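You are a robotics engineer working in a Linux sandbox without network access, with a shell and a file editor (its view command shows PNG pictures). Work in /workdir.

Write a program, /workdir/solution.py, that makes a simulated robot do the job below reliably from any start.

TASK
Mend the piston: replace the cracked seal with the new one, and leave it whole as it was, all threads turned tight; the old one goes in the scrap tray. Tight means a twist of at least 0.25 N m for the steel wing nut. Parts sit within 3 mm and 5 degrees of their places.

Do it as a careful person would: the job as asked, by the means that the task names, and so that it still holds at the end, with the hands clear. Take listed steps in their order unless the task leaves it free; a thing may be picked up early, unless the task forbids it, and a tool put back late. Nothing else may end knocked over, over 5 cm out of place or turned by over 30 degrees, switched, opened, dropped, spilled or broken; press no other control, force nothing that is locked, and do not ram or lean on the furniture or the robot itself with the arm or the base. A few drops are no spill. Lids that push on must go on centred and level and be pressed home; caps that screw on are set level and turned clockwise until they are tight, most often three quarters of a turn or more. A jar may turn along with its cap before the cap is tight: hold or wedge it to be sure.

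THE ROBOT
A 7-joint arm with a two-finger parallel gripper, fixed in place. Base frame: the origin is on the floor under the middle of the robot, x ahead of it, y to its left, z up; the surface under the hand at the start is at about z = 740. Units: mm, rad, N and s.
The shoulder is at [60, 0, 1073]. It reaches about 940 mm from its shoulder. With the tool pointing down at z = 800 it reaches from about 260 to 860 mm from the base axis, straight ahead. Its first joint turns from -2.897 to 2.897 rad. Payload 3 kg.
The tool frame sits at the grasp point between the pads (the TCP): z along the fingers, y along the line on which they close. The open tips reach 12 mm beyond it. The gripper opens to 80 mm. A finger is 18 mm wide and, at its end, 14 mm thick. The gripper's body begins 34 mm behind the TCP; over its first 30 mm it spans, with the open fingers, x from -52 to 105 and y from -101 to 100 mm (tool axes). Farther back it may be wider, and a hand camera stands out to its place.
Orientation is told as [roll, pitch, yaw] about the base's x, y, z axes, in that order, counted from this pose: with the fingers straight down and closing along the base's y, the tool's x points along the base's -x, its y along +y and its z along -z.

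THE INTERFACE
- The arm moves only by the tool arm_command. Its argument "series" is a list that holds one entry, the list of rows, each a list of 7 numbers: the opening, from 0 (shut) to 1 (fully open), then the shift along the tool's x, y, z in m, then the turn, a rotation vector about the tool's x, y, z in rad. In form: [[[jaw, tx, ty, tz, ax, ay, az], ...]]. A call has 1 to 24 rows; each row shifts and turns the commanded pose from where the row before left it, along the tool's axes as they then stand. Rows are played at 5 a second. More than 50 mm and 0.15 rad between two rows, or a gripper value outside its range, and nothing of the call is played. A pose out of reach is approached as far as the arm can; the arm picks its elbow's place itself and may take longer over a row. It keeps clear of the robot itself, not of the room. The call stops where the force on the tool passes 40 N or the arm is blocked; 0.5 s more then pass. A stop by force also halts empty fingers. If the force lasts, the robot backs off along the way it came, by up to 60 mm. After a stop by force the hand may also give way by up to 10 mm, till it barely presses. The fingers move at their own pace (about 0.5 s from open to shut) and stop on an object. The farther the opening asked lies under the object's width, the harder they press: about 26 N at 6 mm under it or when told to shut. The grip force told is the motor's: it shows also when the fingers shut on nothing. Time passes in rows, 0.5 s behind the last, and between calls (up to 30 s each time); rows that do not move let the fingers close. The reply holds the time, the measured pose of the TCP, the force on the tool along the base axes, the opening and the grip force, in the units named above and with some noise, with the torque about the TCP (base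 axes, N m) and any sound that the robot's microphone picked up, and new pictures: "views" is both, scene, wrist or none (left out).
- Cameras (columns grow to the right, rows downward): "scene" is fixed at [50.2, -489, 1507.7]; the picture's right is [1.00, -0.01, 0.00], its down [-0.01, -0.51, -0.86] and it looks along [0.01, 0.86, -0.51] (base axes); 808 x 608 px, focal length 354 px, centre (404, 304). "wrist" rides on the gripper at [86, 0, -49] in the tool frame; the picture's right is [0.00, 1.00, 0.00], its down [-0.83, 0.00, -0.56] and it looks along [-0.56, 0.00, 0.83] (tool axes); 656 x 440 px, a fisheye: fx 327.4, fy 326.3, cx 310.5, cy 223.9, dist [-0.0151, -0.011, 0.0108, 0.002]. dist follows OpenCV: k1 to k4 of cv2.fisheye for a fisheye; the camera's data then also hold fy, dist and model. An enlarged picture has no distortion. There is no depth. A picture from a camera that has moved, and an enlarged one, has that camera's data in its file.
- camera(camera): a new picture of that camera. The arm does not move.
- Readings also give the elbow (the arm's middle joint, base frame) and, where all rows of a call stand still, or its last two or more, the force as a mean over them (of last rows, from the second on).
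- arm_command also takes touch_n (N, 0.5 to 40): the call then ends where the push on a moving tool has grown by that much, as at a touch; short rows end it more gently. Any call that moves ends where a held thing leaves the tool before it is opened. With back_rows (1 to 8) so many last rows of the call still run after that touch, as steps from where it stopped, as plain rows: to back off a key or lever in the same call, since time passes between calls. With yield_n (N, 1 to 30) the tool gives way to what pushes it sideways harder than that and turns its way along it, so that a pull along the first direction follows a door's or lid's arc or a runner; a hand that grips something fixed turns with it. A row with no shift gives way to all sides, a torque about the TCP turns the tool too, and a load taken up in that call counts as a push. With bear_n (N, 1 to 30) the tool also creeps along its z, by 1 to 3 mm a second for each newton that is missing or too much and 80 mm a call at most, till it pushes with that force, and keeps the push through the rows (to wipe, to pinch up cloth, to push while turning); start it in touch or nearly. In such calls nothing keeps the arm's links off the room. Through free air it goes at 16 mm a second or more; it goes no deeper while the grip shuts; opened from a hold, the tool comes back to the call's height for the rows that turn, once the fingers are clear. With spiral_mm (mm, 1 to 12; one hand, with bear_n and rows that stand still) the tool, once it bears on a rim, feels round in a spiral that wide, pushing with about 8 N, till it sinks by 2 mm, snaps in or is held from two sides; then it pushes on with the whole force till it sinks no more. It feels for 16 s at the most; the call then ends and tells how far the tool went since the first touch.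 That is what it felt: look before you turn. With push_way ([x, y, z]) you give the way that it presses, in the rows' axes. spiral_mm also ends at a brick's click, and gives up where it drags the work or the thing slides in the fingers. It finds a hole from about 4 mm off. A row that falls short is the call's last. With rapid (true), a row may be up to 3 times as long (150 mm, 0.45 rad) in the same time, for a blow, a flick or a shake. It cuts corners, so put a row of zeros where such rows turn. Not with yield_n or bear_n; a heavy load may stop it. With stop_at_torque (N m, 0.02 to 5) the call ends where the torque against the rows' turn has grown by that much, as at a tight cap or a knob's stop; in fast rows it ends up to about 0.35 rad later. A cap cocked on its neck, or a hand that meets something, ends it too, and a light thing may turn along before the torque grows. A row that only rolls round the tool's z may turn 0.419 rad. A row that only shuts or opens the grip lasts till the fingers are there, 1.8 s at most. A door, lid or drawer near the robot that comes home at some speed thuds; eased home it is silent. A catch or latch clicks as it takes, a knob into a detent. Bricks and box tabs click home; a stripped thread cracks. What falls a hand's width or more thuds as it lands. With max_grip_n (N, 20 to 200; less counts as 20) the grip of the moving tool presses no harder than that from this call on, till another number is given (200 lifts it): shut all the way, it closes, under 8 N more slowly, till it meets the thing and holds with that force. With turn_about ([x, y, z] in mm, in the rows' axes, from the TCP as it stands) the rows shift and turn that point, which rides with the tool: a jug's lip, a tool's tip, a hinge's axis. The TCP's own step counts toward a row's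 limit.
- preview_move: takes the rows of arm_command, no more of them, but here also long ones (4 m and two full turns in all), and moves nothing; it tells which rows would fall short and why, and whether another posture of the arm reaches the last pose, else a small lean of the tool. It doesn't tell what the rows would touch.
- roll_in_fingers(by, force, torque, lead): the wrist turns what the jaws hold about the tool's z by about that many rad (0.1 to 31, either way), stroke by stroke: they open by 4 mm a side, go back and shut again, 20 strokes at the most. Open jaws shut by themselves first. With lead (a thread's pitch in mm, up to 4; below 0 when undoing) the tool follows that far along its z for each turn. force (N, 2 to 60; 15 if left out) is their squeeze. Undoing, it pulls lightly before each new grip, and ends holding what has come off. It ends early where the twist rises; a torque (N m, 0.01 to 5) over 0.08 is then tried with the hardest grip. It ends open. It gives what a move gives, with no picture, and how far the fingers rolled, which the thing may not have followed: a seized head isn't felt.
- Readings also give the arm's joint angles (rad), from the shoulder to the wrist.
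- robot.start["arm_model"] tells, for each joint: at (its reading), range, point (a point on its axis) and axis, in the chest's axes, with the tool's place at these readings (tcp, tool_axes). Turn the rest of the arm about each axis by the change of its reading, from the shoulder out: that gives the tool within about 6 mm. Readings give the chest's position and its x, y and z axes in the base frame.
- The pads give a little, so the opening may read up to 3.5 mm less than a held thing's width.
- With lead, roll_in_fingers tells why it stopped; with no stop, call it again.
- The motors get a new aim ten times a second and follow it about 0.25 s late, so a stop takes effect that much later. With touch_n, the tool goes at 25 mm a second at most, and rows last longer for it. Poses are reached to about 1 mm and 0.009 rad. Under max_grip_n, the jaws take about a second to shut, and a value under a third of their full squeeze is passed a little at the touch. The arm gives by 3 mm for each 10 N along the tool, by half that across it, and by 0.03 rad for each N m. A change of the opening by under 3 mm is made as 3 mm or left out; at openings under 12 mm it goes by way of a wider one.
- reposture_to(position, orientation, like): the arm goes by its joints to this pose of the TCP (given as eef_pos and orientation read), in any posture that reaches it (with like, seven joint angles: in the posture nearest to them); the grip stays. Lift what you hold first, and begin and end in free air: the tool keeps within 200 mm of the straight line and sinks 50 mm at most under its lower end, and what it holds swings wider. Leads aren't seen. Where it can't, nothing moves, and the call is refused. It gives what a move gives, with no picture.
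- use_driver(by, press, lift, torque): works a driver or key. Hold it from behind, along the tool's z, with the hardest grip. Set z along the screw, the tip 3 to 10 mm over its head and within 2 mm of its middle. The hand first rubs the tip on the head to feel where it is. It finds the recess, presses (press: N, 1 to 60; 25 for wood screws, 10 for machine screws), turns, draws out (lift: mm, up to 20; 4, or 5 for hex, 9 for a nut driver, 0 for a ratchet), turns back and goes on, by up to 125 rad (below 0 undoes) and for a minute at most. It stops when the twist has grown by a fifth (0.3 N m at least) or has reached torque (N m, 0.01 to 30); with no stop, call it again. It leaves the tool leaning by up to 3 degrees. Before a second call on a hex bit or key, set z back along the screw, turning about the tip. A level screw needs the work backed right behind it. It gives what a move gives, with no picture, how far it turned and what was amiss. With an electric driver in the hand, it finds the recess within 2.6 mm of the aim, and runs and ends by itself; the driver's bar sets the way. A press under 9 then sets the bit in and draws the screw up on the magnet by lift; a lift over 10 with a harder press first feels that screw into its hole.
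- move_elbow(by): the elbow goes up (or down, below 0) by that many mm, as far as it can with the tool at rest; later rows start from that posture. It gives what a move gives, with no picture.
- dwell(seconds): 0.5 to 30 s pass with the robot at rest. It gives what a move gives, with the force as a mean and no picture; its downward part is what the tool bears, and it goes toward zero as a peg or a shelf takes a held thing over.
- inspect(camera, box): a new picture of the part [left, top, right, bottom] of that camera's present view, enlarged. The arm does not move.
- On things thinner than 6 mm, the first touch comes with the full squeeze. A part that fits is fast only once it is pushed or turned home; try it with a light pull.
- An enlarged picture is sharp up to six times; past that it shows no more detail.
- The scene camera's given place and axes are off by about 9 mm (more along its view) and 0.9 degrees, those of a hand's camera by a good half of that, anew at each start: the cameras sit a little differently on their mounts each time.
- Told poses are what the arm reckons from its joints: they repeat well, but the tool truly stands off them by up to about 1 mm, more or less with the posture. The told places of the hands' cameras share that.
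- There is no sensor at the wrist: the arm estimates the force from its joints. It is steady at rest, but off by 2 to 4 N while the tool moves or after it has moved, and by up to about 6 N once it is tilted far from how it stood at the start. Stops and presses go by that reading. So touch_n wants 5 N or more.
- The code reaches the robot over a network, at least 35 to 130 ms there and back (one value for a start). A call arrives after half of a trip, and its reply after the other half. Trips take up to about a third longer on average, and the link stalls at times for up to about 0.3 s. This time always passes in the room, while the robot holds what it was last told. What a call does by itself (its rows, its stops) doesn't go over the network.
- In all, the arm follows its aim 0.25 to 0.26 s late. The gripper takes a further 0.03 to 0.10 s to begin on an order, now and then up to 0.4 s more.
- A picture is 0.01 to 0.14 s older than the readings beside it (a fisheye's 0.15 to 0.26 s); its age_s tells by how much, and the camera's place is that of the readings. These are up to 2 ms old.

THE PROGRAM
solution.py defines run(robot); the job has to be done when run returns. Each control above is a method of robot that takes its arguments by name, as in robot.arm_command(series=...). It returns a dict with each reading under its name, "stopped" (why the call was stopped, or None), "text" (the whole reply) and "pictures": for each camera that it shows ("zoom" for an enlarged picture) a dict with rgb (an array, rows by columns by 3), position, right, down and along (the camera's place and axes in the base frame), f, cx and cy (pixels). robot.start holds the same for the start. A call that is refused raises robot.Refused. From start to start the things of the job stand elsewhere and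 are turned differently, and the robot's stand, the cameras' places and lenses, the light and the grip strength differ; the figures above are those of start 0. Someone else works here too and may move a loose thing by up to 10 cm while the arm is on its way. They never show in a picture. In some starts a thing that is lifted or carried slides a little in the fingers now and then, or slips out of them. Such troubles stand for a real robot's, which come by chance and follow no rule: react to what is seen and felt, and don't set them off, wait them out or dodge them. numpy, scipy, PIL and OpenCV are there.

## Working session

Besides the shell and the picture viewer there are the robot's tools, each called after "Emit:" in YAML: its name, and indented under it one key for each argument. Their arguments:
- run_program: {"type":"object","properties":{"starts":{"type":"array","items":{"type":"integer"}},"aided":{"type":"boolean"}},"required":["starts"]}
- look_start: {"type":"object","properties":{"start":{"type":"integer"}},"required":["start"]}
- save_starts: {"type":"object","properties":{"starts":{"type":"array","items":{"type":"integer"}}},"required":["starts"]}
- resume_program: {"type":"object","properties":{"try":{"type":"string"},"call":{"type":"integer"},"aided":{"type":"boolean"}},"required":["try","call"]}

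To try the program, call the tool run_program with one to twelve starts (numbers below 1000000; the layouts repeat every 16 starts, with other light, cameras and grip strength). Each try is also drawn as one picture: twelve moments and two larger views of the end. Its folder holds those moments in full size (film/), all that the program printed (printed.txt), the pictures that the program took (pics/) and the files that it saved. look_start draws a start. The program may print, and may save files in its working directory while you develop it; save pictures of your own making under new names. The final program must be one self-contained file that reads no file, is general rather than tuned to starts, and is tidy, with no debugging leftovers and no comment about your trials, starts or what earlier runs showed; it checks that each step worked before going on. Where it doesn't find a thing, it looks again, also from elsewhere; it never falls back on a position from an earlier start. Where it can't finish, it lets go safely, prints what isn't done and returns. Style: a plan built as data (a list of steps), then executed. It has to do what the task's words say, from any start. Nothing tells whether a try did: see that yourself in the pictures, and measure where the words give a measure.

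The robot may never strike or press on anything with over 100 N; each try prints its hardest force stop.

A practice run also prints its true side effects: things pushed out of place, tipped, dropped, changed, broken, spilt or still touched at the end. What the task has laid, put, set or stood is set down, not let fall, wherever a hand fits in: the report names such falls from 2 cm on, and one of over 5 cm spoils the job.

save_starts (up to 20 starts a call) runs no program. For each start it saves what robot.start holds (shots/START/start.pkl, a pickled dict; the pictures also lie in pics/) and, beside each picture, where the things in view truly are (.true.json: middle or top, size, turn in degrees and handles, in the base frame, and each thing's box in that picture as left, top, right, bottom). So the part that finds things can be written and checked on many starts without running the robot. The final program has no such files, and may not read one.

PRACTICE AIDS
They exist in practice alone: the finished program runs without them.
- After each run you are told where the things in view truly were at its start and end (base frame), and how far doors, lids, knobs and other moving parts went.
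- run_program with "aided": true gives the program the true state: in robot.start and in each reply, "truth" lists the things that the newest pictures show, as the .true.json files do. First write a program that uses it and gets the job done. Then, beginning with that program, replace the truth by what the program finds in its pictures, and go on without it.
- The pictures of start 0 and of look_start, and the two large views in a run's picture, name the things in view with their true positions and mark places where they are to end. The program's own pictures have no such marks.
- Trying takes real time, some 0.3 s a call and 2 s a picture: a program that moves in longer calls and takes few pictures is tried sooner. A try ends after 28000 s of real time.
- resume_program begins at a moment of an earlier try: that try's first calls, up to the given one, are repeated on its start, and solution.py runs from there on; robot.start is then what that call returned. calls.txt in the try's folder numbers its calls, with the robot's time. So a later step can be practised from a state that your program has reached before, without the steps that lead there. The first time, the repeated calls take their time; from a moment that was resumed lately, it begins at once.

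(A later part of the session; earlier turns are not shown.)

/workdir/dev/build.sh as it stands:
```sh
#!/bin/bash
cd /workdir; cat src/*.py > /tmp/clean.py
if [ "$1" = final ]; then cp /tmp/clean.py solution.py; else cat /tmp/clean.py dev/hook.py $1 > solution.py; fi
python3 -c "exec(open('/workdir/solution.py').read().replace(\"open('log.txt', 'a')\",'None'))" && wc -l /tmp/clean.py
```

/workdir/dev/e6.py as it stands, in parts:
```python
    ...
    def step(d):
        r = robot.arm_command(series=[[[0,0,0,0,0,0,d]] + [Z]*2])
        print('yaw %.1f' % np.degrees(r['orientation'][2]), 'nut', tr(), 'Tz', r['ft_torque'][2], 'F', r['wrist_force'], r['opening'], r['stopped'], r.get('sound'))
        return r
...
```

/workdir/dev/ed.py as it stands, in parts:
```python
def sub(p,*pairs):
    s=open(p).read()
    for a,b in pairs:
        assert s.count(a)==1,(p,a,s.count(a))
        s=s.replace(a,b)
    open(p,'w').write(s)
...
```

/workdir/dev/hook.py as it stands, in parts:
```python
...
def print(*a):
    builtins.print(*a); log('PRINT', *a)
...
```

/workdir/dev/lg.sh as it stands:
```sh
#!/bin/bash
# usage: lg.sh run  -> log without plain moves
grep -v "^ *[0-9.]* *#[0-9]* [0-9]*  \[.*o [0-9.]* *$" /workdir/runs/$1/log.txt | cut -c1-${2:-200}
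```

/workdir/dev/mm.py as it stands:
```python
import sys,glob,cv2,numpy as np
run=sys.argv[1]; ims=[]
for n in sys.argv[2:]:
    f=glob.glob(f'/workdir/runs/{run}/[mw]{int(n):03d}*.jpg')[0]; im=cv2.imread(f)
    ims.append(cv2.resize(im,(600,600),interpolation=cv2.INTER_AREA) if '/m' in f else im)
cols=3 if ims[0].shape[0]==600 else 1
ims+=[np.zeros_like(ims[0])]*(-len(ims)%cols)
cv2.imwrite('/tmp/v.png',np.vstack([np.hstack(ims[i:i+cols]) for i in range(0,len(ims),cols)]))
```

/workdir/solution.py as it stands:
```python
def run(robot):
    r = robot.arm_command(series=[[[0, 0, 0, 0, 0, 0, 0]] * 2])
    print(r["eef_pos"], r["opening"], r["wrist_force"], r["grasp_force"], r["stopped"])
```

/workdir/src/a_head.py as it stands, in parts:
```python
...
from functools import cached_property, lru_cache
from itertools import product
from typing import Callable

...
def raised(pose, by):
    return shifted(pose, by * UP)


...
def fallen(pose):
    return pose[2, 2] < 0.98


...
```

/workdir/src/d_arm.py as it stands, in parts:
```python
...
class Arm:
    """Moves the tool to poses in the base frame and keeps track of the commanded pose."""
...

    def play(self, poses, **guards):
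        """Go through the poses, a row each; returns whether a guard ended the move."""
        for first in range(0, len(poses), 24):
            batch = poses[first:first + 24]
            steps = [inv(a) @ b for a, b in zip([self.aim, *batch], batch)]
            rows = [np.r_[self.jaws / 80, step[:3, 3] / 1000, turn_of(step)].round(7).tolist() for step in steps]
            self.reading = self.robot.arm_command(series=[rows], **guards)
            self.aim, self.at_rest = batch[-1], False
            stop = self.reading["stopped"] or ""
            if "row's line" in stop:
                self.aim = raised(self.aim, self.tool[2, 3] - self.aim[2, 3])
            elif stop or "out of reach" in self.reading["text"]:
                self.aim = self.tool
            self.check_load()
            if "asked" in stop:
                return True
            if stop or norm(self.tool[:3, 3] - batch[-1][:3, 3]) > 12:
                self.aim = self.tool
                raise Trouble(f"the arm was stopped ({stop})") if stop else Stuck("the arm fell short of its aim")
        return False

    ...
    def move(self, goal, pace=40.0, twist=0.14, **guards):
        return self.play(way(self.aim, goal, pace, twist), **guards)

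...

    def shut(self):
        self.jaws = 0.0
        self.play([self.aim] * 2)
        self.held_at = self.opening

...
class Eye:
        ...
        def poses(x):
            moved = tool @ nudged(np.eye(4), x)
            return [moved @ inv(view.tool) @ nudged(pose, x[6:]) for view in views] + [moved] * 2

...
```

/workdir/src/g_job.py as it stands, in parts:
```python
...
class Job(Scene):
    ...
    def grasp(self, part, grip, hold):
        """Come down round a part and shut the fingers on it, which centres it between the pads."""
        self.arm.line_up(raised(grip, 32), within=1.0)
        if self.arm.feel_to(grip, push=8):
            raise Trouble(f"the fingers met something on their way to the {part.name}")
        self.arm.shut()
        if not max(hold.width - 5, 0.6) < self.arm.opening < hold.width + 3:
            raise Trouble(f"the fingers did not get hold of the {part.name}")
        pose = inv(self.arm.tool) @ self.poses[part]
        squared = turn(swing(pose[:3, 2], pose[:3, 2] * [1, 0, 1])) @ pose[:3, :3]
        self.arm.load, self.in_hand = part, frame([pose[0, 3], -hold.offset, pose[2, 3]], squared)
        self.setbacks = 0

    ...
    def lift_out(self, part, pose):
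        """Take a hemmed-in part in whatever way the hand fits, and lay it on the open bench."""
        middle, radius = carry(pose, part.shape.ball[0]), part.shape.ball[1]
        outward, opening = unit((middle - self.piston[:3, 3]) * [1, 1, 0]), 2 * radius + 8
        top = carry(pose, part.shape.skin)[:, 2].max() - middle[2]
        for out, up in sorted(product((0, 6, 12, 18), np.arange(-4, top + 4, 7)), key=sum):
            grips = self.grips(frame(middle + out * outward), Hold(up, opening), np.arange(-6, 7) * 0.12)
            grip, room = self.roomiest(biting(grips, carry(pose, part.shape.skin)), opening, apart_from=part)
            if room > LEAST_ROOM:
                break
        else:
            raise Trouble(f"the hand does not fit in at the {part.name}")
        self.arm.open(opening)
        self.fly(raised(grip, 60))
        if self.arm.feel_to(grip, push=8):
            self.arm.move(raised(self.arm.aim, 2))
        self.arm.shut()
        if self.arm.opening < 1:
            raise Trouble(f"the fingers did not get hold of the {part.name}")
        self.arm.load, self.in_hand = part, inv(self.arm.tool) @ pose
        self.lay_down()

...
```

```bash
cd /workdir; python3 - <<'EOF'
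import sys; sys.path.insert(0, 'dev')
from ed import sub
sub('src/a_head.py', ('from itertools import product\n', 'from itertools import chain, product, repeat\n'))
sub('src/d_arm.py',
 ('''    def play(self, poses, **guards):
        """Go through the poses, a row each; returns whether a guard ended the move."""
''', '''    def play(self, poses, openings=(), **guards):
        """Go through the poses, a row each, the first with these openings; returns whether a guard ended the move."""
        jaws = chain(openings, repeat(self.jaws))
'''),
 ('np.r_[self.jaws / 80, step[:3, 3] / 1000', 'np.r_[next(jaws) / 80, step[:3, 3] / 1000'),
 ('''    def shut(self):
        self.jaws = 0.0
        self.play([self.aim] * 2)
''', '''    def shut(self, slowly=False):
        """Shut the fingers; slowly, they do not strike a part that lies flat on the bench."""
        openings, self.jaws = np.arange(self.jaws - 4, 14, -4) if slowly else (), 0.0
        self.play([self.aim] * (len(openings) + 2), openings)
'''))
sub('src/g_job.py',
 ('''on their way to the {part.name}")
        self.arm.shut()
''', '''on their way to the {part.name}")
        self.arm.shut(slowly=fallen(self.poses[part]))
'''),
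 ('''            self.arm.move(raised(self.arm.aim, 2))
        self.arm.shut()
''', '''            self.arm.move(raised(self.arm.aim, 2))
        self.arm.shut(slowly=True)
'''))
EOF
dev/build.sh final; awk 'length > 120' solution.py; cat >> solution.py <<'EOF'


def run(robot):
    arm = Arm(robot); t = arm.reading["t"]
    arm.shut(slowly=True); print(arm.reading["t"] - t, arm.opening, arm.reading["wrist_force"], arm.reading["grasp_force"])
    arm.move(raised(arm.aim, 30), pace=10); print(arm.opening)
EOF
```

```text
1539 /tmp/clean.py
```

Emit:
resume_program:
  try: "035_start316"
  call: 153

```text
start 316: the program ran to its end; ended at 239 s after 2 calls; force stops 0; side effects: piston nut is still touched; picture: runs/047_start316/film.png
truly, at the start (base frame, mm): backing plate middle [658.0, 304.0, 813.0], turned -45.0 degrees; new seal middle [811.0, 248.0, 749.0], turned -21.0 degrees; brass follower middle [658.0, 304.0, 835.0], turned -45.0 degrees; steel wing nut middle [658.0, 304.0, 864.0], turned -45.0 degrees; cracked seal middle [658.0, 304.0, 825.0], turned -45.0 degrees; scrap tray top [634.0, 185.0, 744.0], turned -106.0 degrees; scrap tray middle [634.0, 185.0, 754.0], turned -106.0 degrees
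truly, at the end (base frame, mm): backing plate middle [658.0, 304.0, 813.0], turned -45.0 degrees; new seal middle [811.0, 248.0, 749.0], turned -21.0 degrees; brass follower middle [658.0, 304.0, 835.0], turned -45.0 degrees; steel wing nut middle [482.0, 246.0, 778.0], turned -167.0 degrees; cracked seal middle [658.0, 304.0, 825.0], turned -45.0 degrees; scrap tray top [634.0, 185.0, 744.0], turned -106.0 degrees; scrap tray middle [634.0, 185.0, 754.0], turned -106.0 degrees
4.200000000000017 49.0 [2.4, 0.1, 2.3] 27.5
49.0
```

```bash
cd /workdir; dev/build.sh
```

```text
1539 /tmp/clean.py
```

Emit:
run_program:
  starts: [4000,4001,4002,4003,4004,4005,4006,4007,4011,4012,4013,4014]

```text
start 4000: the program ran to its end; ended at 538 s after 378 calls; force stops 0; side effects: none; picture: runs/048_start4000/film.png
truly, at the start (base frame, mm): backing plate middle [622.0, 481.0, 813.0], turned -45.0 degrees; new seal middle [717.0, 375.0, 749.0], turned 32.0 degrees; brass follower middle [622.0, 481.0, 835.0], turned -45.0 degrees; steel wing nut middle [622.0, 481.0, 864.0], turned -45.0 degrees; cracked seal middle [622.0, 481.0, 825.0], turned -45.0 degrees; scrap tray top [452.0, 665.0, 744.0], turned -45.0 degrees
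truly, at the end (base frame, mm): backing plate middle [622.0, 481.0, 813.0], turned -45.0 degrees; new seal middle [622.0, 481.0, 825.0], turned 73.0 degrees; brass follower middle [622.0, 481.0, 835.0], turned -45.0 degrees; steel wing nut middle [622.0, 481.0, 864.0], turned -45.0 degrees; cracked seal middle [453.0, 665.0, 753.0], turned -11.0 degrees; scrap tray top [452.0, 665.0, 744.0], turned -45.0 degrees
The piston has its new seal, and the cracked one is in the scrap tray.

start 4001: the program ran to its end; ended at 552 s after 381 calls; force stops 0; side effects: none; picture: runs/048_start4001/film.png
truly, at the start (base frame, mm): backing plate middle [622.0, 410.0, 813.0], turned -45.0 degrees; new seal middle [523.0, 312.0, 749.0], turned -25.0 degrees; brass follower middle [622.0, 410.0, 835.0], turned -45.0 degrees; steel wing nut middle [622.0, 410.0, 864.0], turned -45.0 degrees; cracked seal middle [622.0, 410.0, 825.0], turned -45.0 degrees; scrap tray top [453.0, 594.0, 744.0], turned -45.0 degrees
truly, at the end (base frame, mm): backing plate middle [622.0, 410.0, 813.0], turned -45.0 degrees; new seal middle [622.0, 411.0, 825.0], turned -23.0 degrees; brass follower middle [622.0, 410.0, 835.0], turned -45.0 degrees; steel wing nut middle [622.0, 410.0, 864.0], turned -42.0 degrees; cracked seal middle [453.0, 596.0, 753.0], turned -70.0 degrees; scrap tray top [453.0, 594.0, 744.0], turned -45.0 degrees
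The piston has its new seal, and the cracked one is in the scrap tray.

start 4002: the program ran to its end; ended at 565 s after 389 calls; force stops 0; side effects: none; picture: runs/048_start4002/film.png
truly, at the start (base frame, mm): backing plate middle [693.0, 269.0, 813.0], turned -45.0 degrees; new seal middle [650.0, 134.0, 749.0], turned -143.0 degrees; brass follower middle [693.0, 269.0, 835.0], turned -45.0 degrees; steel wing nut middle [693.0, 269.0, 864.0], turned -45.0 degrees; cracked seal middle [693.0, 269.0, 825.0], turned -45.0 degrees; scrap tray top [523.0, 453.0, 744.0], turned -45.0 degrees; scrap tray middle [523.0, 453.0, 754.0], turned -45.0 degrees
truly, at the end (base frame, mm): backing plate middle [693.0, 269.0, 813.0], turned -45.0 degrees; new seal middle [693.0, 270.0, 825.0], turned -127.0 degrees; brass follower middle [693.0, 269.0, 835.0], turned -45.0 degrees; steel wing nut middle [693.0, 269.0, 864.0], turned -41.0 degrees; cracked seal middle [525.0, 454.0, 753.0], turned -54.0 degrees; scrap tray top [523.0, 453.0, 744.0], turned -45.0 degrees; scrap tray middle [523.0, 453.0, 754.0], turned -45.0 degrees
Trouble: the new seal is no longer where it was.
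The piston has its new seal, and the cracked one is in the scrap tray.

start 4003: the program ran to its end; ended at 593 s after 396 calls; force stops 0; side effects: none; picture: runs/048_start4003/film.png
truly, at the start (base frame, mm): backing plate middle [693.0, 339.0, 813.0], turned -45.0 degrees; new seal middle [567.0, 188.0, 749.0], turned -68.0 degrees; brass follower middle [693.0, 339.0, 835.0], turned -45.0 degrees; steel wing nut middle [693.0, 339.0, 864.0], turned -45.0 degrees; cracked seal middle [693.0, 339.0, 825.0], turned -45.0 degrees; scrap tray top [523.0, 523.0, 744.0], turned -45.0 degrees; scrap tray middle [523.0, 523.0, 754.0], turned -45.0 degrees
truly, at the end (base frame, mm): backing plate middle [693.0, 339.0, 813.0], turned -45.0 degrees; new seal middle [693.0, 340.0, 825.0], turned -60.0 degrees; brass follower middle [693.0, 339.0, 835.0], turned -39.0 degrees; steel wing nut middle [693.0, 339.0, 864.0], turned -41.0 degrees; cracked seal middle [524.0, 524.0, 753.0], turned 5.0 degrees; scrap tray top [523.0, 523.0, 744.0], turned -45.0 degrees; scrap tray middle [523.0, 523.0, 754.0], turned -45.0 degrees
Trouble: the wing nut slipped out of the fingers.
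The piston has its new seal, and the cracked one is in the scrap tray.

start 4004: the program ran to its end; ended at 564 s after 397 calls; force stops 0; side effects: none; picture: runs/048_start4004/film.png
truly, at the start (base frame, mm): backing plate middle [658.0, 445.0, 813.0], turned -45.0 degrees; new seal middle [759.0, 230.0, 749.0], turned -145.0 degrees; brass follower middle [658.0, 445.0, 835.0], turned -45.0 degrees; steel wing nut middle [658.0, 445.0, 864.0], turned -45.0 degrees; cracked seal middle [658.0, 445.0, 825.0], turned -45.0 degrees; scrap tray top [488.0, 629.0, 744.0], turned -45.0 degrees
truly, at the end (base frame, mm): backing plate middle [658.0, 445.0, 813.0], turned -45.0 degrees; new seal middle [658.0, 446.0, 825.0], turned -126.0 degrees; brass follower middle [657.0, 446.0, 835.0], turned -53.0 degrees; steel wing nut middle [658.0, 445.0, 864.0], turned -42.0 degrees; cracked seal middle [487.0, 628.0, 753.0], turned -71.0 degrees; scrap tray top [488.0, 629.0, 744.0], turned -45.0 degrees
Trouble: the follower is no longer where it was.
The piston has its new seal, and the cracked one is in the scrap tray.

start 4005: the program ran to its end; ended at 583 s after 411 calls; force stops 0; side effects: none; picture: runs/048_start4005/film.png
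truly, at the start (base frame, mm): backing plate middle [587.0, 375.0, 813.0], turned -45.0 degrees; new seal middle [548.0, 178.0, 749.0], turned -125.0 degrees; brass follower middle [587.0, 375.0, 835.0], turned -45.0 degrees; steel wing nut middle [587.0, 375.0, 864.0], turned -45.0 degrees; cracked seal middle [587.0, 375.0, 825.0], turned -45.0 degrees; scrap tray top [417.0, 559.0, 744.0], turned -45.0 degrees
truly, at the end (base frame, mm): backing plate middle [587.0, 375.0, 813.0], turned -45.0 degrees; new seal middle [587.0, 375.0, 825.0], turned -109.0 degrees; brass follower middle [586.0, 375.0, 835.0], turned -45.0 degrees; steel wing nut middle [587.0, 375.0, 864.0], turned -43.0 degrees; cracked seal middle [417.0, 558.0, 753.0], turned -68.0 degrees; scrap tray top [417.0, 559.0, 744.0], turned -45.0 degrees
Trouble: the wing nut slipped out of the fingers.
Trouble: the wing nut slipped out of the fingers.
The piston has its new seal, and the cracked one is in the scrap tray.

start 4006: the program ran to its end; ended at 555 s after 383 calls; force stops 0; side effects: none; picture: runs/048_start4006/film.png
truly, at the start (base frame, mm): backing plate middle [693.0, 269.0, 813.0], turned -45.0 degrees; new seal middle [846.0, 131.0, 749.0], turned -4.0 degrees; brass follower middle [693.0, 269.0, 835.0], turned -45.0 degrees; steel wing nut middle [693.0, 269.0, 864.0], turned -45.0 degrees; cracked seal middle [693.0, 269.0, 825.0], turned -45.0 degrees; scrap tray top [523.0, 453.0, 744.0], turned -45.0 degrees; scrap tray middle [523.0, 453.0, 754.0], turned -45.0 degrees
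truly, at the end (base frame, mm): backing plate middle [693.0, 269.0, 813.0], turned -45.0 degrees; new seal middle [692.0, 268.0, 825.0], turned 10.0 degrees; brass follower middle [693.0, 268.0, 835.0], turned -44.0 degrees; steel wing nut middle [693.0, 269.0, 864.0], turned -43.0 degrees; cracked seal middle [523.0, 453.0, 753.0], turned -54.0 degrees; scrap tray top [523.0, 453.0, 744.0], turned -45.0 degrees; scrap tray middle [523.0, 453.0, 754.0], turned -45.0 degrees
The piston has its new seal, and the cracked one is in the scrap tray.

start 4007: the program ran to its end; ended at 590 s after 393 calls; force stops 0; side effects: none; picture: runs/048_start4007/film.png
truly, at the start (base frame, mm): backing plate middle [658.0, 375.0, 813.0], turned -45.0 degrees; new seal middle [623.0, 171.0, 749.0], turned -108.0 degrees; brass follower middle [658.0, 375.0, 835.0], turned -45.0 degrees; steel wing nut middle [658.0, 375.0, 864.0], turned -45.0 degrees; cracked seal middle [658.0, 375.0, 825.0], turned -45.0 degrees; scrap tray top [488.0, 559.0, 744.0], turned -45.0 degrees; scrap tray middle [488.0, 559.0, 754.0], turned -45.0 degrees
truly, at the end (base frame, mm): backing plate middle [658.0, 375.0, 813.0], turned -45.0 degrees; new seal middle [658.0, 375.0, 825.0], turned -88.0 degrees; brass follower middle [658.0, 374.0, 835.0], turned -36.0 degrees; steel wing nut middle [658.0, 375.0, 864.0], turned 135.0 degrees; cracked seal middle [489.0, 560.0, 753.0], turned 5.0 degrees; scrap tray top [488.0, 559.0, 744.0], turned -45.0 degrees
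Trouble: the new seal is no longer where it was.
The piston has its new seal, and the cracked one is in the scrap tray.

start 4011: the program ran to its end; ended at 551 s after 381 calls; force stops 0; side effects: none; picture: runs/048_start4011/film.png
truly, at the start (base frame, mm): backing plate middle [680.0, -100.0, 813.0], turned -90.0 degrees; new seal middle [491.0, -164.0, 749.0], turned 74.0 degrees; brass follower middle [680.0, -100.0, 835.0], turned -90.0 degrees; steel wing nut middle [680.0, -100.0, 864.0], turned -90.0 degrees; cracked seal middle [680.0, -100.0, 825.0], turned -90.0 degrees; scrap tray top [690.0, 150.0, 744.0], turned -90.0 degrees
truly, at the end (base frame, mm): backing plate middle [680.0, -100.0, 813.0], turned -90.0 degrees; new seal middle [680.0, -100.0, 825.0], turned 86.0 degrees; brass follower middle [680.0, -100.0, 835.0], turned -90.0 degrees; steel wing nut middle [680.0, -100.0, 864.0], turned -83.0 degrees; cracked seal middle [691.0, 151.0, 753.0], turned -112.0 degrees; scrap tray top [690.0, 150.0, 744.0], turned -90.0 degrees
The piston has its new seal, and the cracked one is in the scrap tray.

start 4012: the program ran to its end; ended at 1750 s after 960 calls; force stops 0; side effects: none; picture: runs/048_start4012/film.png
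truly, at the start (base frame, mm): backing plate middle [658.0, 304.0, 813.0], turned -45.0 degrees; new seal middle [811.0, 248.0, 749.0], turned -21.0 degrees; brass follower middle [658.0, 304.0, 835.0], turned -45.0 degrees; steel wing nut middle [658.0, 304.0, 864.0], turned -45.0 degrees; cracked seal middle [658.0, 304.0, 825.0], turned -45.0 degrees; scrap tray top [634.0, 185.0, 744.0], turned -106.0 degrees; scrap tray middle [634.0, 185.0, 754.0], turned -106.0 degrees
truly, at the end (base frame, mm): new seal middle [811.0, 248.0, 749.0], turned -21.0 degrees; brass follower middle [658.0, 304.0, 835.0], turned -45.0 degrees; steel wing nut middle [660.0, 221.0, 758.0], turned 124.0 degrees; cracked seal middle [658.0, 304.0, 825.0], turned -45.0 degrees; scrap tray top [627.0, 183.0, 744.0], turned -99.0 degrees
Trouble: the wing nut slipped out of the fingers.
Trouble: the wing nut slipped out of the fingers.
Trouble: the wing nut is nowhere to be seen.
Trouble: the wing nut is nowhere to be seen.
Trouble: the wing nut is nowhere to be seen.
Trouble: the wing nut is nowhere to be seen.
Trouble: the wing nut is no longer where it was.
Trouble: the wing nut is no longer where it was.
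Trouble: the arm fell short of its aim.
Trouble: the wing nut is nowhere to be seen.
Trouble: the wing nut is nowhere to be seen.
Trouble: the arm fell short of its aim.
Not done: undo the wing nut and set it aside; take off the follower and set it aside; put the cracked seal in the scrap tray; put the new seal on the rod; put the follower back; put the wing nut back; turn the wing nut tight; check the piston; check the scrap tray; stand clear.

start 4013: the program ran to its end; ended at 655 s after 425 calls; force stops 0; side effects: none; picture: runs/048_start4013/film.png
truly, at the start (base frame, mm): backing plate middle [780.0, -200.0, 813.0], turned -90.0 degrees; new seal middle [849.0, -250.0, 749.0], turned -27.0 degrees; brass follower middle [780.0, -200.0, 835.0], turned -90.0 degrees; steel wing nut middle [780.0, -200.0, 864.0], turned -90.0 degrees; cracked seal middle [780.0, -200.0, 825.0], turned -90.0 degrees; scrap tray top [790.0, 50.0, 744.0], turned -90.0 degrees
truly, at the end (base frame, mm): backing plate middle [780.0, -200.0, 813.0], turned -90.0 degrees; new seal middle [780.0, -201.0, 825.0], turned 172.0 degrees; brass follower middle [780.0, -200.0, 835.0], turned -84.0 degrees; steel wing nut middle [780.0, -200.0, 864.0], turned 91.0 degrees; cracked seal middle [791.0, 50.0, 753.0], turned -41.0 degrees; scrap tray top [790.0, 50.0, 744.0], turned -90.0 degrees; scrap tray middle [790.0, 50.0, 754.0], turned -90.0 degrees
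The piston has its new seal, and the cracked one is in the scrap tray.

start 4014: the program ran to its end; ended at 924 s after 607 calls; force stops 0; side effects: none; picture: runs/048_start4014/film.png
truly, at the start (base frame, mm): backing plate middle [658.0, 445.0, 813.0], turned -45.0 degrees; new seal middle [708.0, 152.0, 749.0], turned -97.0 degrees; brass follower middle [658.0, 445.0, 835.0], turned -45.0 degrees; steel wing nut middle [658.0, 445.0, 864.0], turned -45.0 degrees; cracked seal middle [658.0, 445.0, 825.0], turned -45.0 degrees; scrap tray top [488.0, 629.0, 744.0], turned -45.0 degrees
truly, at the end (base frame, mm): backing plate middle [658.0, 446.0, 813.0], turned -45.0 degrees; new seal middle [657.0, 446.0, 825.0], turned -69.0 degrees; brass follower middle [657.0, 446.0, 835.0], turned -44.0 degrees; steel wing nut middle [658.0, 445.0, 864.0], turned 124.0 degrees; cracked seal middle [488.0, 632.0, 753.0], turned -61.0 degrees; scrap tray top [488.0, 629.0, 744.0], turned -45.0 degrees
Trouble: the wing nut slipped out of the fingers.
Trouble: the fingers met something on their way to the wing nut.
Trouble: the fingers met something on their way to the wing nut.
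Trouble: the new seal slipped out of the fingers.
Trouble: the new seal slipped out of the fingers.
Trouble: the new seal slipped out of the fingers.
Trouble: the wing nut slipped out of the fingers.
Trouble: the wing nut slipped out of the fingers.
The piston has its new seal, and the cracked one is in the scrap tray.
```

```bash
cd /workdir; dev/lg.sh 048_start4012 190 | awk '/STEP set_aside/{f=1} f' | grep -v "stop_at_torque" | sed -n '16,130p'
```

```text
 148.4   match 024_nut [657.43 305.39 858.33] yaw 135.9 tilt 0.0 share 0.83 moved [0.3  0.14 0.06] cpu 0.4
 157.5   match 025_nut [657.44 305.28 858.73] yaw -43.8 tilt 0.0 share 0.83 moved [ 0.32  0.02 -0.35] cpu 0.4
 161.8       #111 8 {'touch_n': 8} [657.4, 305.1, 873.3] [-0.002, 0.0, -0.77] F [0.5, 3.2, -0.1] Tz -0.08 o 21.2 ['stopped in row 5: the force on the tool changed by as much as was asked; th
 163.3       #112 2 {'touch_n': 6.0} [657.4, 305.1, 873.3] [-0.002, 0.0, -0.77] F [0.2, 2.9, -0.2] Tz -0.07 o 21.2 
 171.8   match 026_nut [657.26 305.   859.56] yaw 136.8 tilt 0.0 share 0.89 moved [ 0.14 -0.26  0.08] cpu 0.5
 175.9       #119 8 {'touch_n': 8} [657.5, 304.6, 884.2] [-0.003, -0.002, -0.756] F [-1.0, 0.8, -0.3] Tz -0.19 o 21.2 
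 178.1       #120 2  [657.9, 305.1, 919.7] [-0.003, -0.002, -0.756] F [-0.3, 2.3, -0.5] Tz -0.05 o 0.0 ['stopped in row 2: the held thing left the tool; the commanded pose is now the measure
 179.3 PRINT Trouble: the wing nut slipped out of the fingers.
 179.3 recover 
 184.6   match 027_nut [657.14 305.15 838.55] yaw 29.4 tilt 0.0 share 0.22 moved [ 0.02 -0.11 -2.  ] cpu 0.9
 184.6 pick_up wing nut
 184.6   roomiest [657.9  305.1  920.55] [ 0.47  0.   -0.    0.  ] room 22.0
 187.5   match 028_nut [671.73 316.14 740.55] yaw 128.7 tilt 0.0 share 0.00 moved [13.83 11.04  0.  ] cpu 0.7
 187.5   match 029_nut [677.81 344.31 751.54] yaw -1.8 tilt 89.6 share 0.00 moved [19.91 25.24  0.03] cpu 1.8
 187.5   roomiest [657.9  305.1  920.55] [ 1.37  0.   -0.    0.  ] room 22.0
 193.2   match 030_nut [681.47 312.74 740.62] yaw 32.5 tilt 0.0 share 0.18 moved [23.57  7.64  0.08] cpu 0.8
 193.2   match 031_nut [704.91 327.32 751.55] yaw -121.4 tilt 89.5 share 0.23 moved [47.01  8.24  0.03] cpu 2.3
 193.2   wide 32 [657.6 305.5 920.1]
 193.2   spots steel [[691.0, 277.0]]
 193.2   roomiest [690.97 276.56 920.55] [ 0.41  0.   -0.    0.  ] room 22.0
 199.8   match 033_nut [686.13 294.99 740.39] yaw 48.2 tilt 0.0 share 0.26 moved [-4.83 18.42 -0.16] cpu 1.0
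 199.8   match 034_nut [652.   267.91 750.05] yaw 139.1 tilt 78.6 share 0.35 moved [-38.96 -22.62  -1.47] cpu 3.2
 199.8   roomiest [690.97 276.56 920.55] [ 1.31  0.   -0.    0.  ] room 22.0
 207.3   match 035_nut [689.92 269.5  741.68] yaw 71.2 tilt 0.0 share 0.22 moved [-1.05 -7.06  1.13] cpu 1.0
 207.3   match 036_nut [683.32 311.85 751.65] yaw -59.4 tilt 92.6 share 0.31 moved [-7.64 21.31  0.13] cpu 3.2
 207.3   roomiest [633.3  185.73 920.55] [ 0.31  0.   -0.    0.  ] room 22.0
 215.0   match 037_nut [662.79 211.94 743.83] yaw 104.2 tilt 0.0 share 0.17 moved [29.49 26.21  3.28] cpu 1.6
 215.0   match 038_nut [659.65 205.09 755.05] yaw 145.7 tilt 89.5 share 0.71 moved [26.35  5.38  1.53] cpu 2.9
 215.0   roomiest none
 215.0   roomiest none
 215.0 lift_out wing nut 
 215.0   roomiest [670.62 216.04 753.05] [ 1.39  0.   -0.    0.  ] room 2.7
 224.9       #150 19 {'touch_n': 8} [670.8, 215.1, 756.7] [0.002, 0.004, 1.391] F [-0.9, 1.6, 1.4] Tz 0.1 o 60.8 ['stopped in row 19: the force on the tool changed by as much as was asked; t
 272.0 lay_down
 274.0 PRINT Trouble: the wing nut slipped out of the fingers.
 274.0 recover 
 274.9 pick_up wing nut
 274.9   roomiest [670.2  215.6  920.55] [ 0.84  0.   -0.    0.  ] room 22.0
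 277.4   match 039_nut [661.21 224.31 750.9 ] yaw 101.5 tilt 0.0 share 0.29 moved [-8.99  8.71 10.35] cpu 1.4
 277.4   match 040_nut [681.35 242.15 759.99] yaw -17.8 tilt 117.7 share 0.26 moved [11.15 12.58  6.47] cpu 2.7
 277.4   roomiest [670.2  215.6  920.55] [ 1.74  0.   -0.    0.  ] room 22.0
 284.8   match 041_nut [685.06 209.11 739.55] yaw 82.0 tilt 0.0 share 0.28 moved [14.86 -6.49 -0.99] cpu 1.5
 284.8   match 042_nut [682.6  219.08 755.06] yaw -59.6 tilt 97.1 share 0.29 moved [ 12.4  -10.49   1.54] cpu 2.8
 284.8   wide 43 [670.1 215.1 920.4]
 284.8   spots steel [[696.0, 275.0]]
 284.8   roomiest [695.95 274.55 920.55] [ 0.91  0.   -0.    0.  ] room 22.0
 292.3   match 044_nut [675.22 279.3  739.82] yaw 61.8 tilt 0.0 share 0.19 moved [-20.73   4.75  -0.72] cpu 1.1
 292.3   match 045_nut [682.82 280.76 748.11] yaw -135.4 tilt 83.5 share 0.42 moved [-13.13  -7.76  -3.41] cpu 3.0
 292.3   roomiest [695.95 274.55 920.55] [ 1.81  0.   -0.    0.  ] room 22.0
 299.7   match 046_nut [675.16 254.62 742.41] yaw 120.8 tilt 0.0 share 0.21 moved [-20.78 -19.92   1.86] cpu 1.1
 299.7   match 047_nut [675.96 248.65 751.83] yaw 138.1 tilt 89.9 share 0.34 moved [-19.99 -39.87   0.31] cpu 3.1
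 299.7   roomiest [633.3  185.73 920.55] [ 0.81  0.   -0.    0.  ] room 22.0
 307.5   match 048_nut [664.29 227.47 747.79] yaw 101.4 tilt 0.0 share 0.24 moved [30.99 41.74  7.24] cpu 1.6
 307.5   match 049_nut [692.03 214.21 756.96] yaw -95.8 tilt 120.3 share 0.26 moved [58.73 14.51  3.44] cpu 3.1
 307.5   roomiest [633.3  185.73 920.55] [ 1.71  0.   -0.    0.  ] room 22.0
 315.5   match 050_nut [660.03 222.69 757.73] yaw 106.0 tilt 0.0 share 0.50 moved [26.73 36.96 17.18] cpu 1.5
 315.5   match 051_nut [683.77 220.4  753.04] yaw -65.5 tilt 95.8 share 0.28 moved [50.48 20.69 -0.48] cpu 3.0
 324.0   wide 52 [ 336.1  328.3 1090.1]
 324.0   spots steel [[296.0, 880.0], [615.0, 327.0]]
 324.0   roomiest [614.77 327.21 920.55] [ 1.03  0.   -0.    0.  ] room 22.0
 328.3   match 053_nut [627.29 326.16 740.63] yaw 45.3 tilt 0.0 share 0.21 moved [12.52 -1.05  0.08] cpu 1.2
 328.3   match 054_nut [635.2  333.07 747.65] yaw 44.7 tilt 92.4 share 0.33 moved [20.43 -8.12 -3.87] cpu 3.0
 328.3   roomiest [614.77 327.21 920.55] [ 1.93  0.   -0.    0.  ] room 22.0
 336.4   match 055_nut [646.57 305.47 739.58] yaw 122.8 tilt 0.0 share 0.17 moved [ 31.79 -21.75  -0.96] cpu 0.8
 336.4   match 056_nut [633.03 367.07 757.34] yaw 53.7 tilt 122.3 share 0.14 moved [18.26 25.88  5.82] cpu 2.2
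 343.7   wide 57 [ 490.1   31.1 1091.1]
 343.7   spots steel [[612.0, 319.0], [689.0, 278.0]]
 346.1   wide 58 [ 410.1   24.5 1091.4]
 346.1   spots steel [[609.0, 315.0]]
 346.1   roomiest [608.9  314.69 920.55] [ 1.02  0.   -0.    0.  ] room 22.0
 351.0   match 059_nut [623.02 335.21 741.03] yaw 21.7 tilt 0.0 share 0.19 moved [14.12 20.52  0.49] cpu 1.1
 351.0   match 060_nut [635.92 333.37 752.04] yaw 41.4 tilt 95.5 share 0.35 moved [27.02  4.7   0.52] cpu 2.8
 351.0   roomiest [608.9  314.69 920.55] [ 1.92  0.   -0.    0.  ] room 22.0
 358.9   match 061_nut [635.57 322.35 740.91] yaw 113.9 tilt 0.0 share 0.15 moved [26.67  7.66  0.37] cpu 1.0
 358.9   match 062_nut [634.11 309.92 752.26] yaw 135.3 tilt 80.2 share 0.39 moved [ 25.21 -18.75   0.74] cpu 2.9
 366.6   wide 63 [ 285.7  266.4 1090.5]
 366.6   spots steel [[556.0, 198.0], [612.0, 327.0]]
 366.6   roomiest [555.55 197.71 920.55] [ 0.88  0.   -0.    0.  ] room 22.0
 370.3   match 064_nut [572.24 188.13 741.8 ] yaw 81.2 tilt 0.0 share 0.22 moved [16.7  -9.59  1.25] cpu 1.6
 370.3   match 065_nut [576.05 216.56 753.01] yaw 78.8 tilt 80.8 share 0.23 moved [20.5   4.87 -0.51] cpu 3.1
 370.3   roomiest [555.55 197.71 920.55] [ 1.78  0.   -0.    0.  ] room 22.0
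 378.2   match 066_nut [579.23 222.86 739.68] yaw 81.9 tilt 0.0 share 0.16 moved [23.68 25.14 -0.86] cpu 1.7
 378.2   match 067_nut [567.46 236.37 754.15] yaw 79.8 tilt 92.7 share 0.29 moved [11.91 24.68  0.63] cpu 3.2
 386.1   wide 68 [ 529.1  374.1 1090.6]
 386.1   spots steel [[118.0, 722.0], [539.0, 821.0], [625.0, 337.0]]
 386.1   roomiest [108.12 602.74 920.55] [ 1.99  0.   -0.    0.  ] room 22.0
 390.3   match 069_nut [119.78 775.   741.74] yaw 95.2 tilt 0.0 share 0.32 moved [ 2.1  52.64  1.2 ] cpu 1.1
 390.3   match 070_nut [129.02 769.38 751.37] yaw -83.1 tilt 88.8 share 0.23 moved [11.34 33.04 -0.15] cpu 2.9
 390.3   roomiest [117.67 722.36 920.55] [ 2.89  0.   -0.    0.  ] room 22.0
 397.5   match 071_nut [ 78.51 752.88 739.86] yaw 141.6 tilt 0.0 share 0.11 moved [-39.16  30.51  -0.69] cpu 1.0
 397.5   match 072_nut [ 99.81 765.87 748.73] yaw -45.7 tilt 84.6 share 0.35 moved [-17.87  29.54  -2.79] cpu 2.5
 397.5   roomiest [624.84 337.04 920.55] [ 1.04  0.   -0.    0.  ] room 22.0
 406.1   match 073_nut [645.3  327.47 740.21] yaw 45.3 tilt 0.0 share 0.28 moved [20.46 -9.57 -0.33] cpu 0.8
 406.1   match 074_nut [602.74 317.13 755.02] yaw 130.9 tilt 79.8 share 0.36 moved [-22.1  -33.88   3.5 ] cpu 2.5
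 406.1   roomiest [624.84 337.04 920.55] [ 1.94  0.   -0.    0.  ] room 22.0
 412.6   match 075_nut [626.19 308.97 740.46] yaw 115.5 tilt 0.0 share 0.19 moved [  1.34 -28.07  -0.09] cpu 0.7
 412.6   match 076_nut [615.16 325.85 751.63] yaw 119.6 tilt 89.9 share 0.13 moved [ -9.68 -25.16   0.11] cpu 1.0
 418.3   wide 77 [ 638.4  162.2 1090.5]
 418.3   spots steel [[699.0, 282.0]]
 422.8   wide 78 [ 364.2 -176.6 1091.2]
 422.8   spots steel [[608.0, 317.0], [709.0, 289.0], [1030.0, -252.0]]
 422.8   roomiest [708.87 288.87 920.55] [ 0.92  0.   -0.    0.  ] room 22.0
 428.2   match 079_nut [680.34 308.64 740.4 ] yaw 80.3 tilt 0.0 share 0.27 moved [-28.53  19.77  -0.15] cpu 1.0
 428.2   match 080_nut [670.93 251.87 752.12] yaw 136.7 tilt 85.4 share 0.40 moved [-37.93 -50.97   0.6 ] cpu 2.9
 428.2   roomiest [708.87 288.87 920.55] [ 1.82  0.   -0.    0.  ] room 22.0
 435.4   match 081_nut [678.94 289.07 740.93] yaw 143.5 tilt 0.0 share 0.21 moved [-29.92   0.21   0.38] cpu 1.0
 435.4   match 082_nut [676.22 248.79 752.01] yaw 136.1 tilt 92.4 share 0.40 moved [-32.64 -54.05   0.49] cpu 2.8
 444.7   wide 83 [ 120.4  343.3 1091.4]
 444.7   spots steel [[353.0, 953.0], [623.0, 583.0]]
 444.7   roomiest [540.05 496.3  920.55] [ 1.3  0.  -0.   0. ] room 22.0
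 449.4   match 084_nut [630.34 598.79 739.78] yaw 55.9 tilt 0.0 share 0.25 moved [ 6.86 16.24 -0.77] cpu 1.0
 449.4   match 085_nut [625.5  588.84 751.98] yaw 56.7 tilt 92.4 share 0.32 moved [ 2.01 -7.68  0.46] cpu 2.7
 449.4   roomiest [540.05 496.3  920.55] [ 2.2  0.  -0.   0. ] room 22.0
 456.3   match 086_nut [652.72 625.68 738.97] yaw 64.6 tilt 0.0 share 0.17 moved [29.24 43.13 -1.58] cpu 0.9
 456.3   match 087_nut [624.37 586.22 752.33] yaw 70.9 tilt 98.4 share 0.25 moved [  0.89 -10.31   0.81] cpu 2.7
```

View /workdir/runs/048_start4012/film.png

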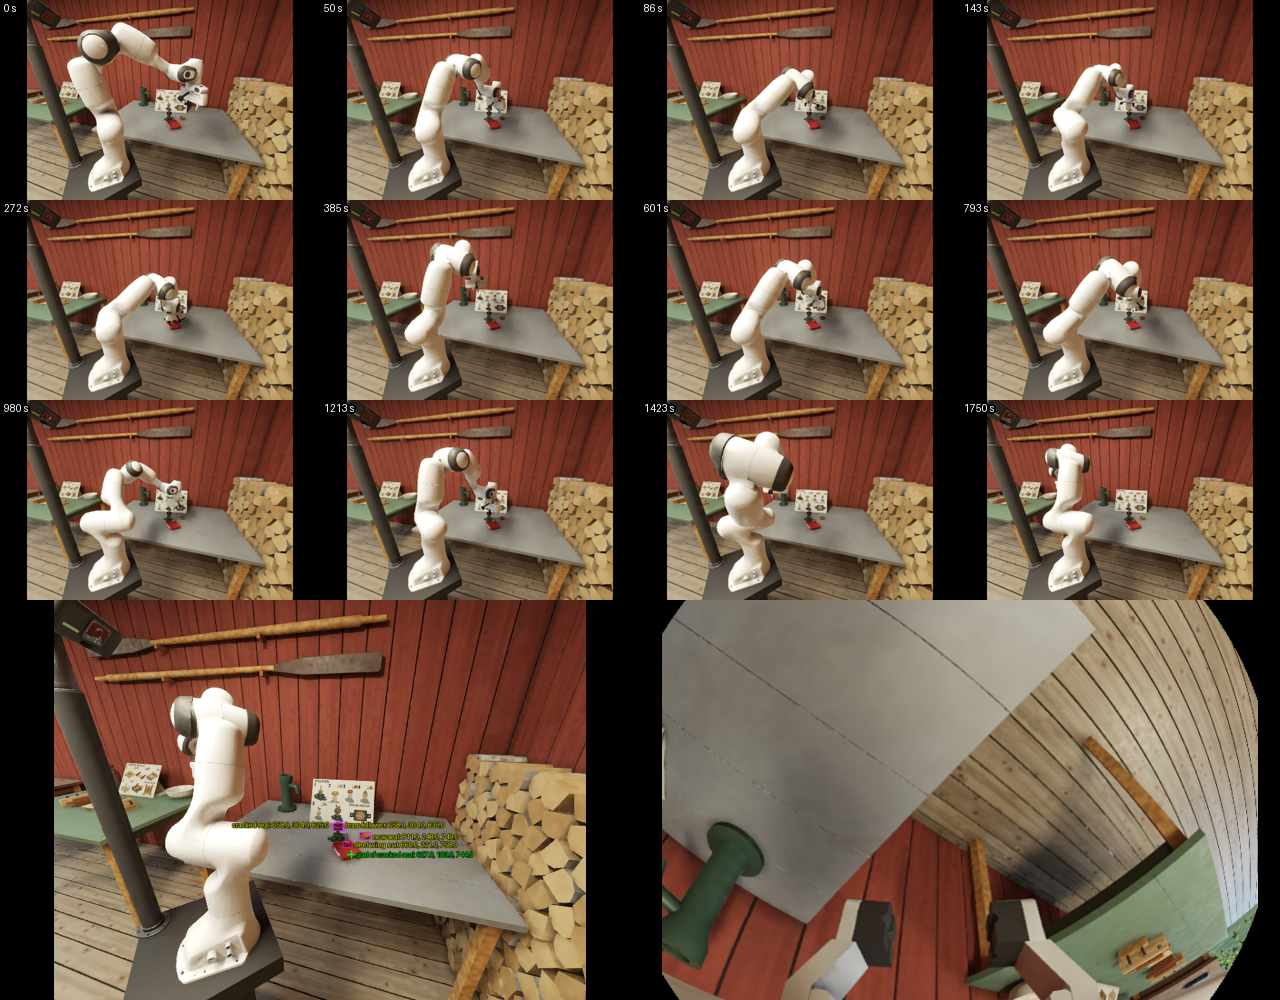

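```bash
cd /workdir; awk '$1>214 && $1<276' runs/048_start4012/log.txt | cut -c1-260; python3 dev/mm.py 048_start4012 038 039 041 048 050 051; grep -n "PRINT" runs/048_start4012/log.txt
```

```text
 215.0   match 037_nut [662.79 211.94 743.83] yaw 104.2 tilt 0.0 share 0.17 moved [29.49 26.21  3.28] cpu 1.6
 215.0   match 038_nut [659.65 205.09 755.05] yaw 145.7 tilt 89.5 share 0.71 moved [26.35  5.38  1.53] cpu 2.9
 215.0   roomiest none
 215.0   roomiest none
 215.0 lift_out wing nut 
 215.0   roomiest [670.62 216.04 753.05] [ 1.39  0.   -0.    0.  ] room 2.7
 215.0       #147 1  [633.4, 185.8, 920.8] [0.0, -0.002, 0.316] F [-0.6, 1.8, -0.3] Tz -0.03 o 60.8 
 221.2       #148 8  [671.1, 216.4, 920.8] [0.0, 0.005, 1.395] F [-1.0, 0.6, 0.3] Tz -0.09 o 60.8 
 223.3       #149 5  [670.7, 216.2, 814.0] [-0.002, 0.005, 1.391] F [-1.0, 0.5, -0.2] Tz 0.0 o 60.8 
 224.9       #150 19 {'touch_n': 8} [670.8, 215.1, 756.7] [0.002, 0.004, 1.391] F [-0.9, 1.6, 1.4] Tz 0.1 o 60.8 ['stopped in row 19: the force on the tool changed by as much as was asked; the commanded pose now lies on the r']
 229.4       #151 1  [671.0, 215.2, 758.2] [0.0, 0.005, 1.389] F [0.1, 1.5, 0.5] Tz 0.08 o 60.8 
 230.2       #152 13  [670.8, 215.4, 758.8] [0.001, 0.0, 1.388] F [-0.3, 2.8, -0.3] Tz -0.02 o 44.0 
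 272.0 lay_down
 272.0       #153 7  [670.2, 215.6, 920.0] [0.0, 0.002, 1.39] F [1.6, 2.3, -1.5] Tz -0.05 o 0.0 
 274.0 PRINT Trouble: the wing nut slipped out of the fingers.
 274.0 recover 
 274.0       #154 1  [670.4, 215.7, 920.1] [0.0, 0.002, 1.39] F [1.4, 2.2, -1.2] Tz -0.05 o 24.8 
 274.9 pick_up wing nut
 274.9   roomiest [670.2  215.6  920.55] [ 0.84  0.   -0.    0.  ] room 22.0
 274.9       #155 4  [670.5, 214.8, 920.4] [0.004, 0.0, 0.834] F [0.8, 0.4, -0.4] Tz -0.01 o 24.8 
116: 179.3 PRINT Trouble: the wing nut slipped out of the fingers.
157: 274.0 PRINT Trouble: the wing nut slipped out of the fingers.
267: 456.3 PRINT Trouble: the wing nut is nowhere to be seen.
352: 594.4 PRINT Trouble: the wing nut is nowhere to be seen.
450: 763.1 PRINT Trouble: the wing nut is nowhere to be seen.
567: 965.6 PRINT Trouble: the wing nut is nowhere to be seen.
593: 990.3 PRINT Trouble: the wing nut is no longer where it was.
620:1014.0 PRINT Trouble: the wing nut is no longer where it was.
715:1173.0 PRINT Trouble: the arm fell short of its aim.
809:1334.5 PRINT Trouble: the wing nut is nowhere to be seen.
942:1587.9 PRINT Trouble: the wing nut is nowhere to be seen.
1024:1744.1 PRINT Trouble: the arm fell short of its aim.
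1029:1749.6 PRINT Not done: undo the wing nut and set it aside; take off the follower and set it aside; put the cracked seal in the scrap tray; put the new seal on the rod; put the follower back; put the wing nut back; turn the wing nut tight; check the piston; check the scrap tray; stand clear.
```

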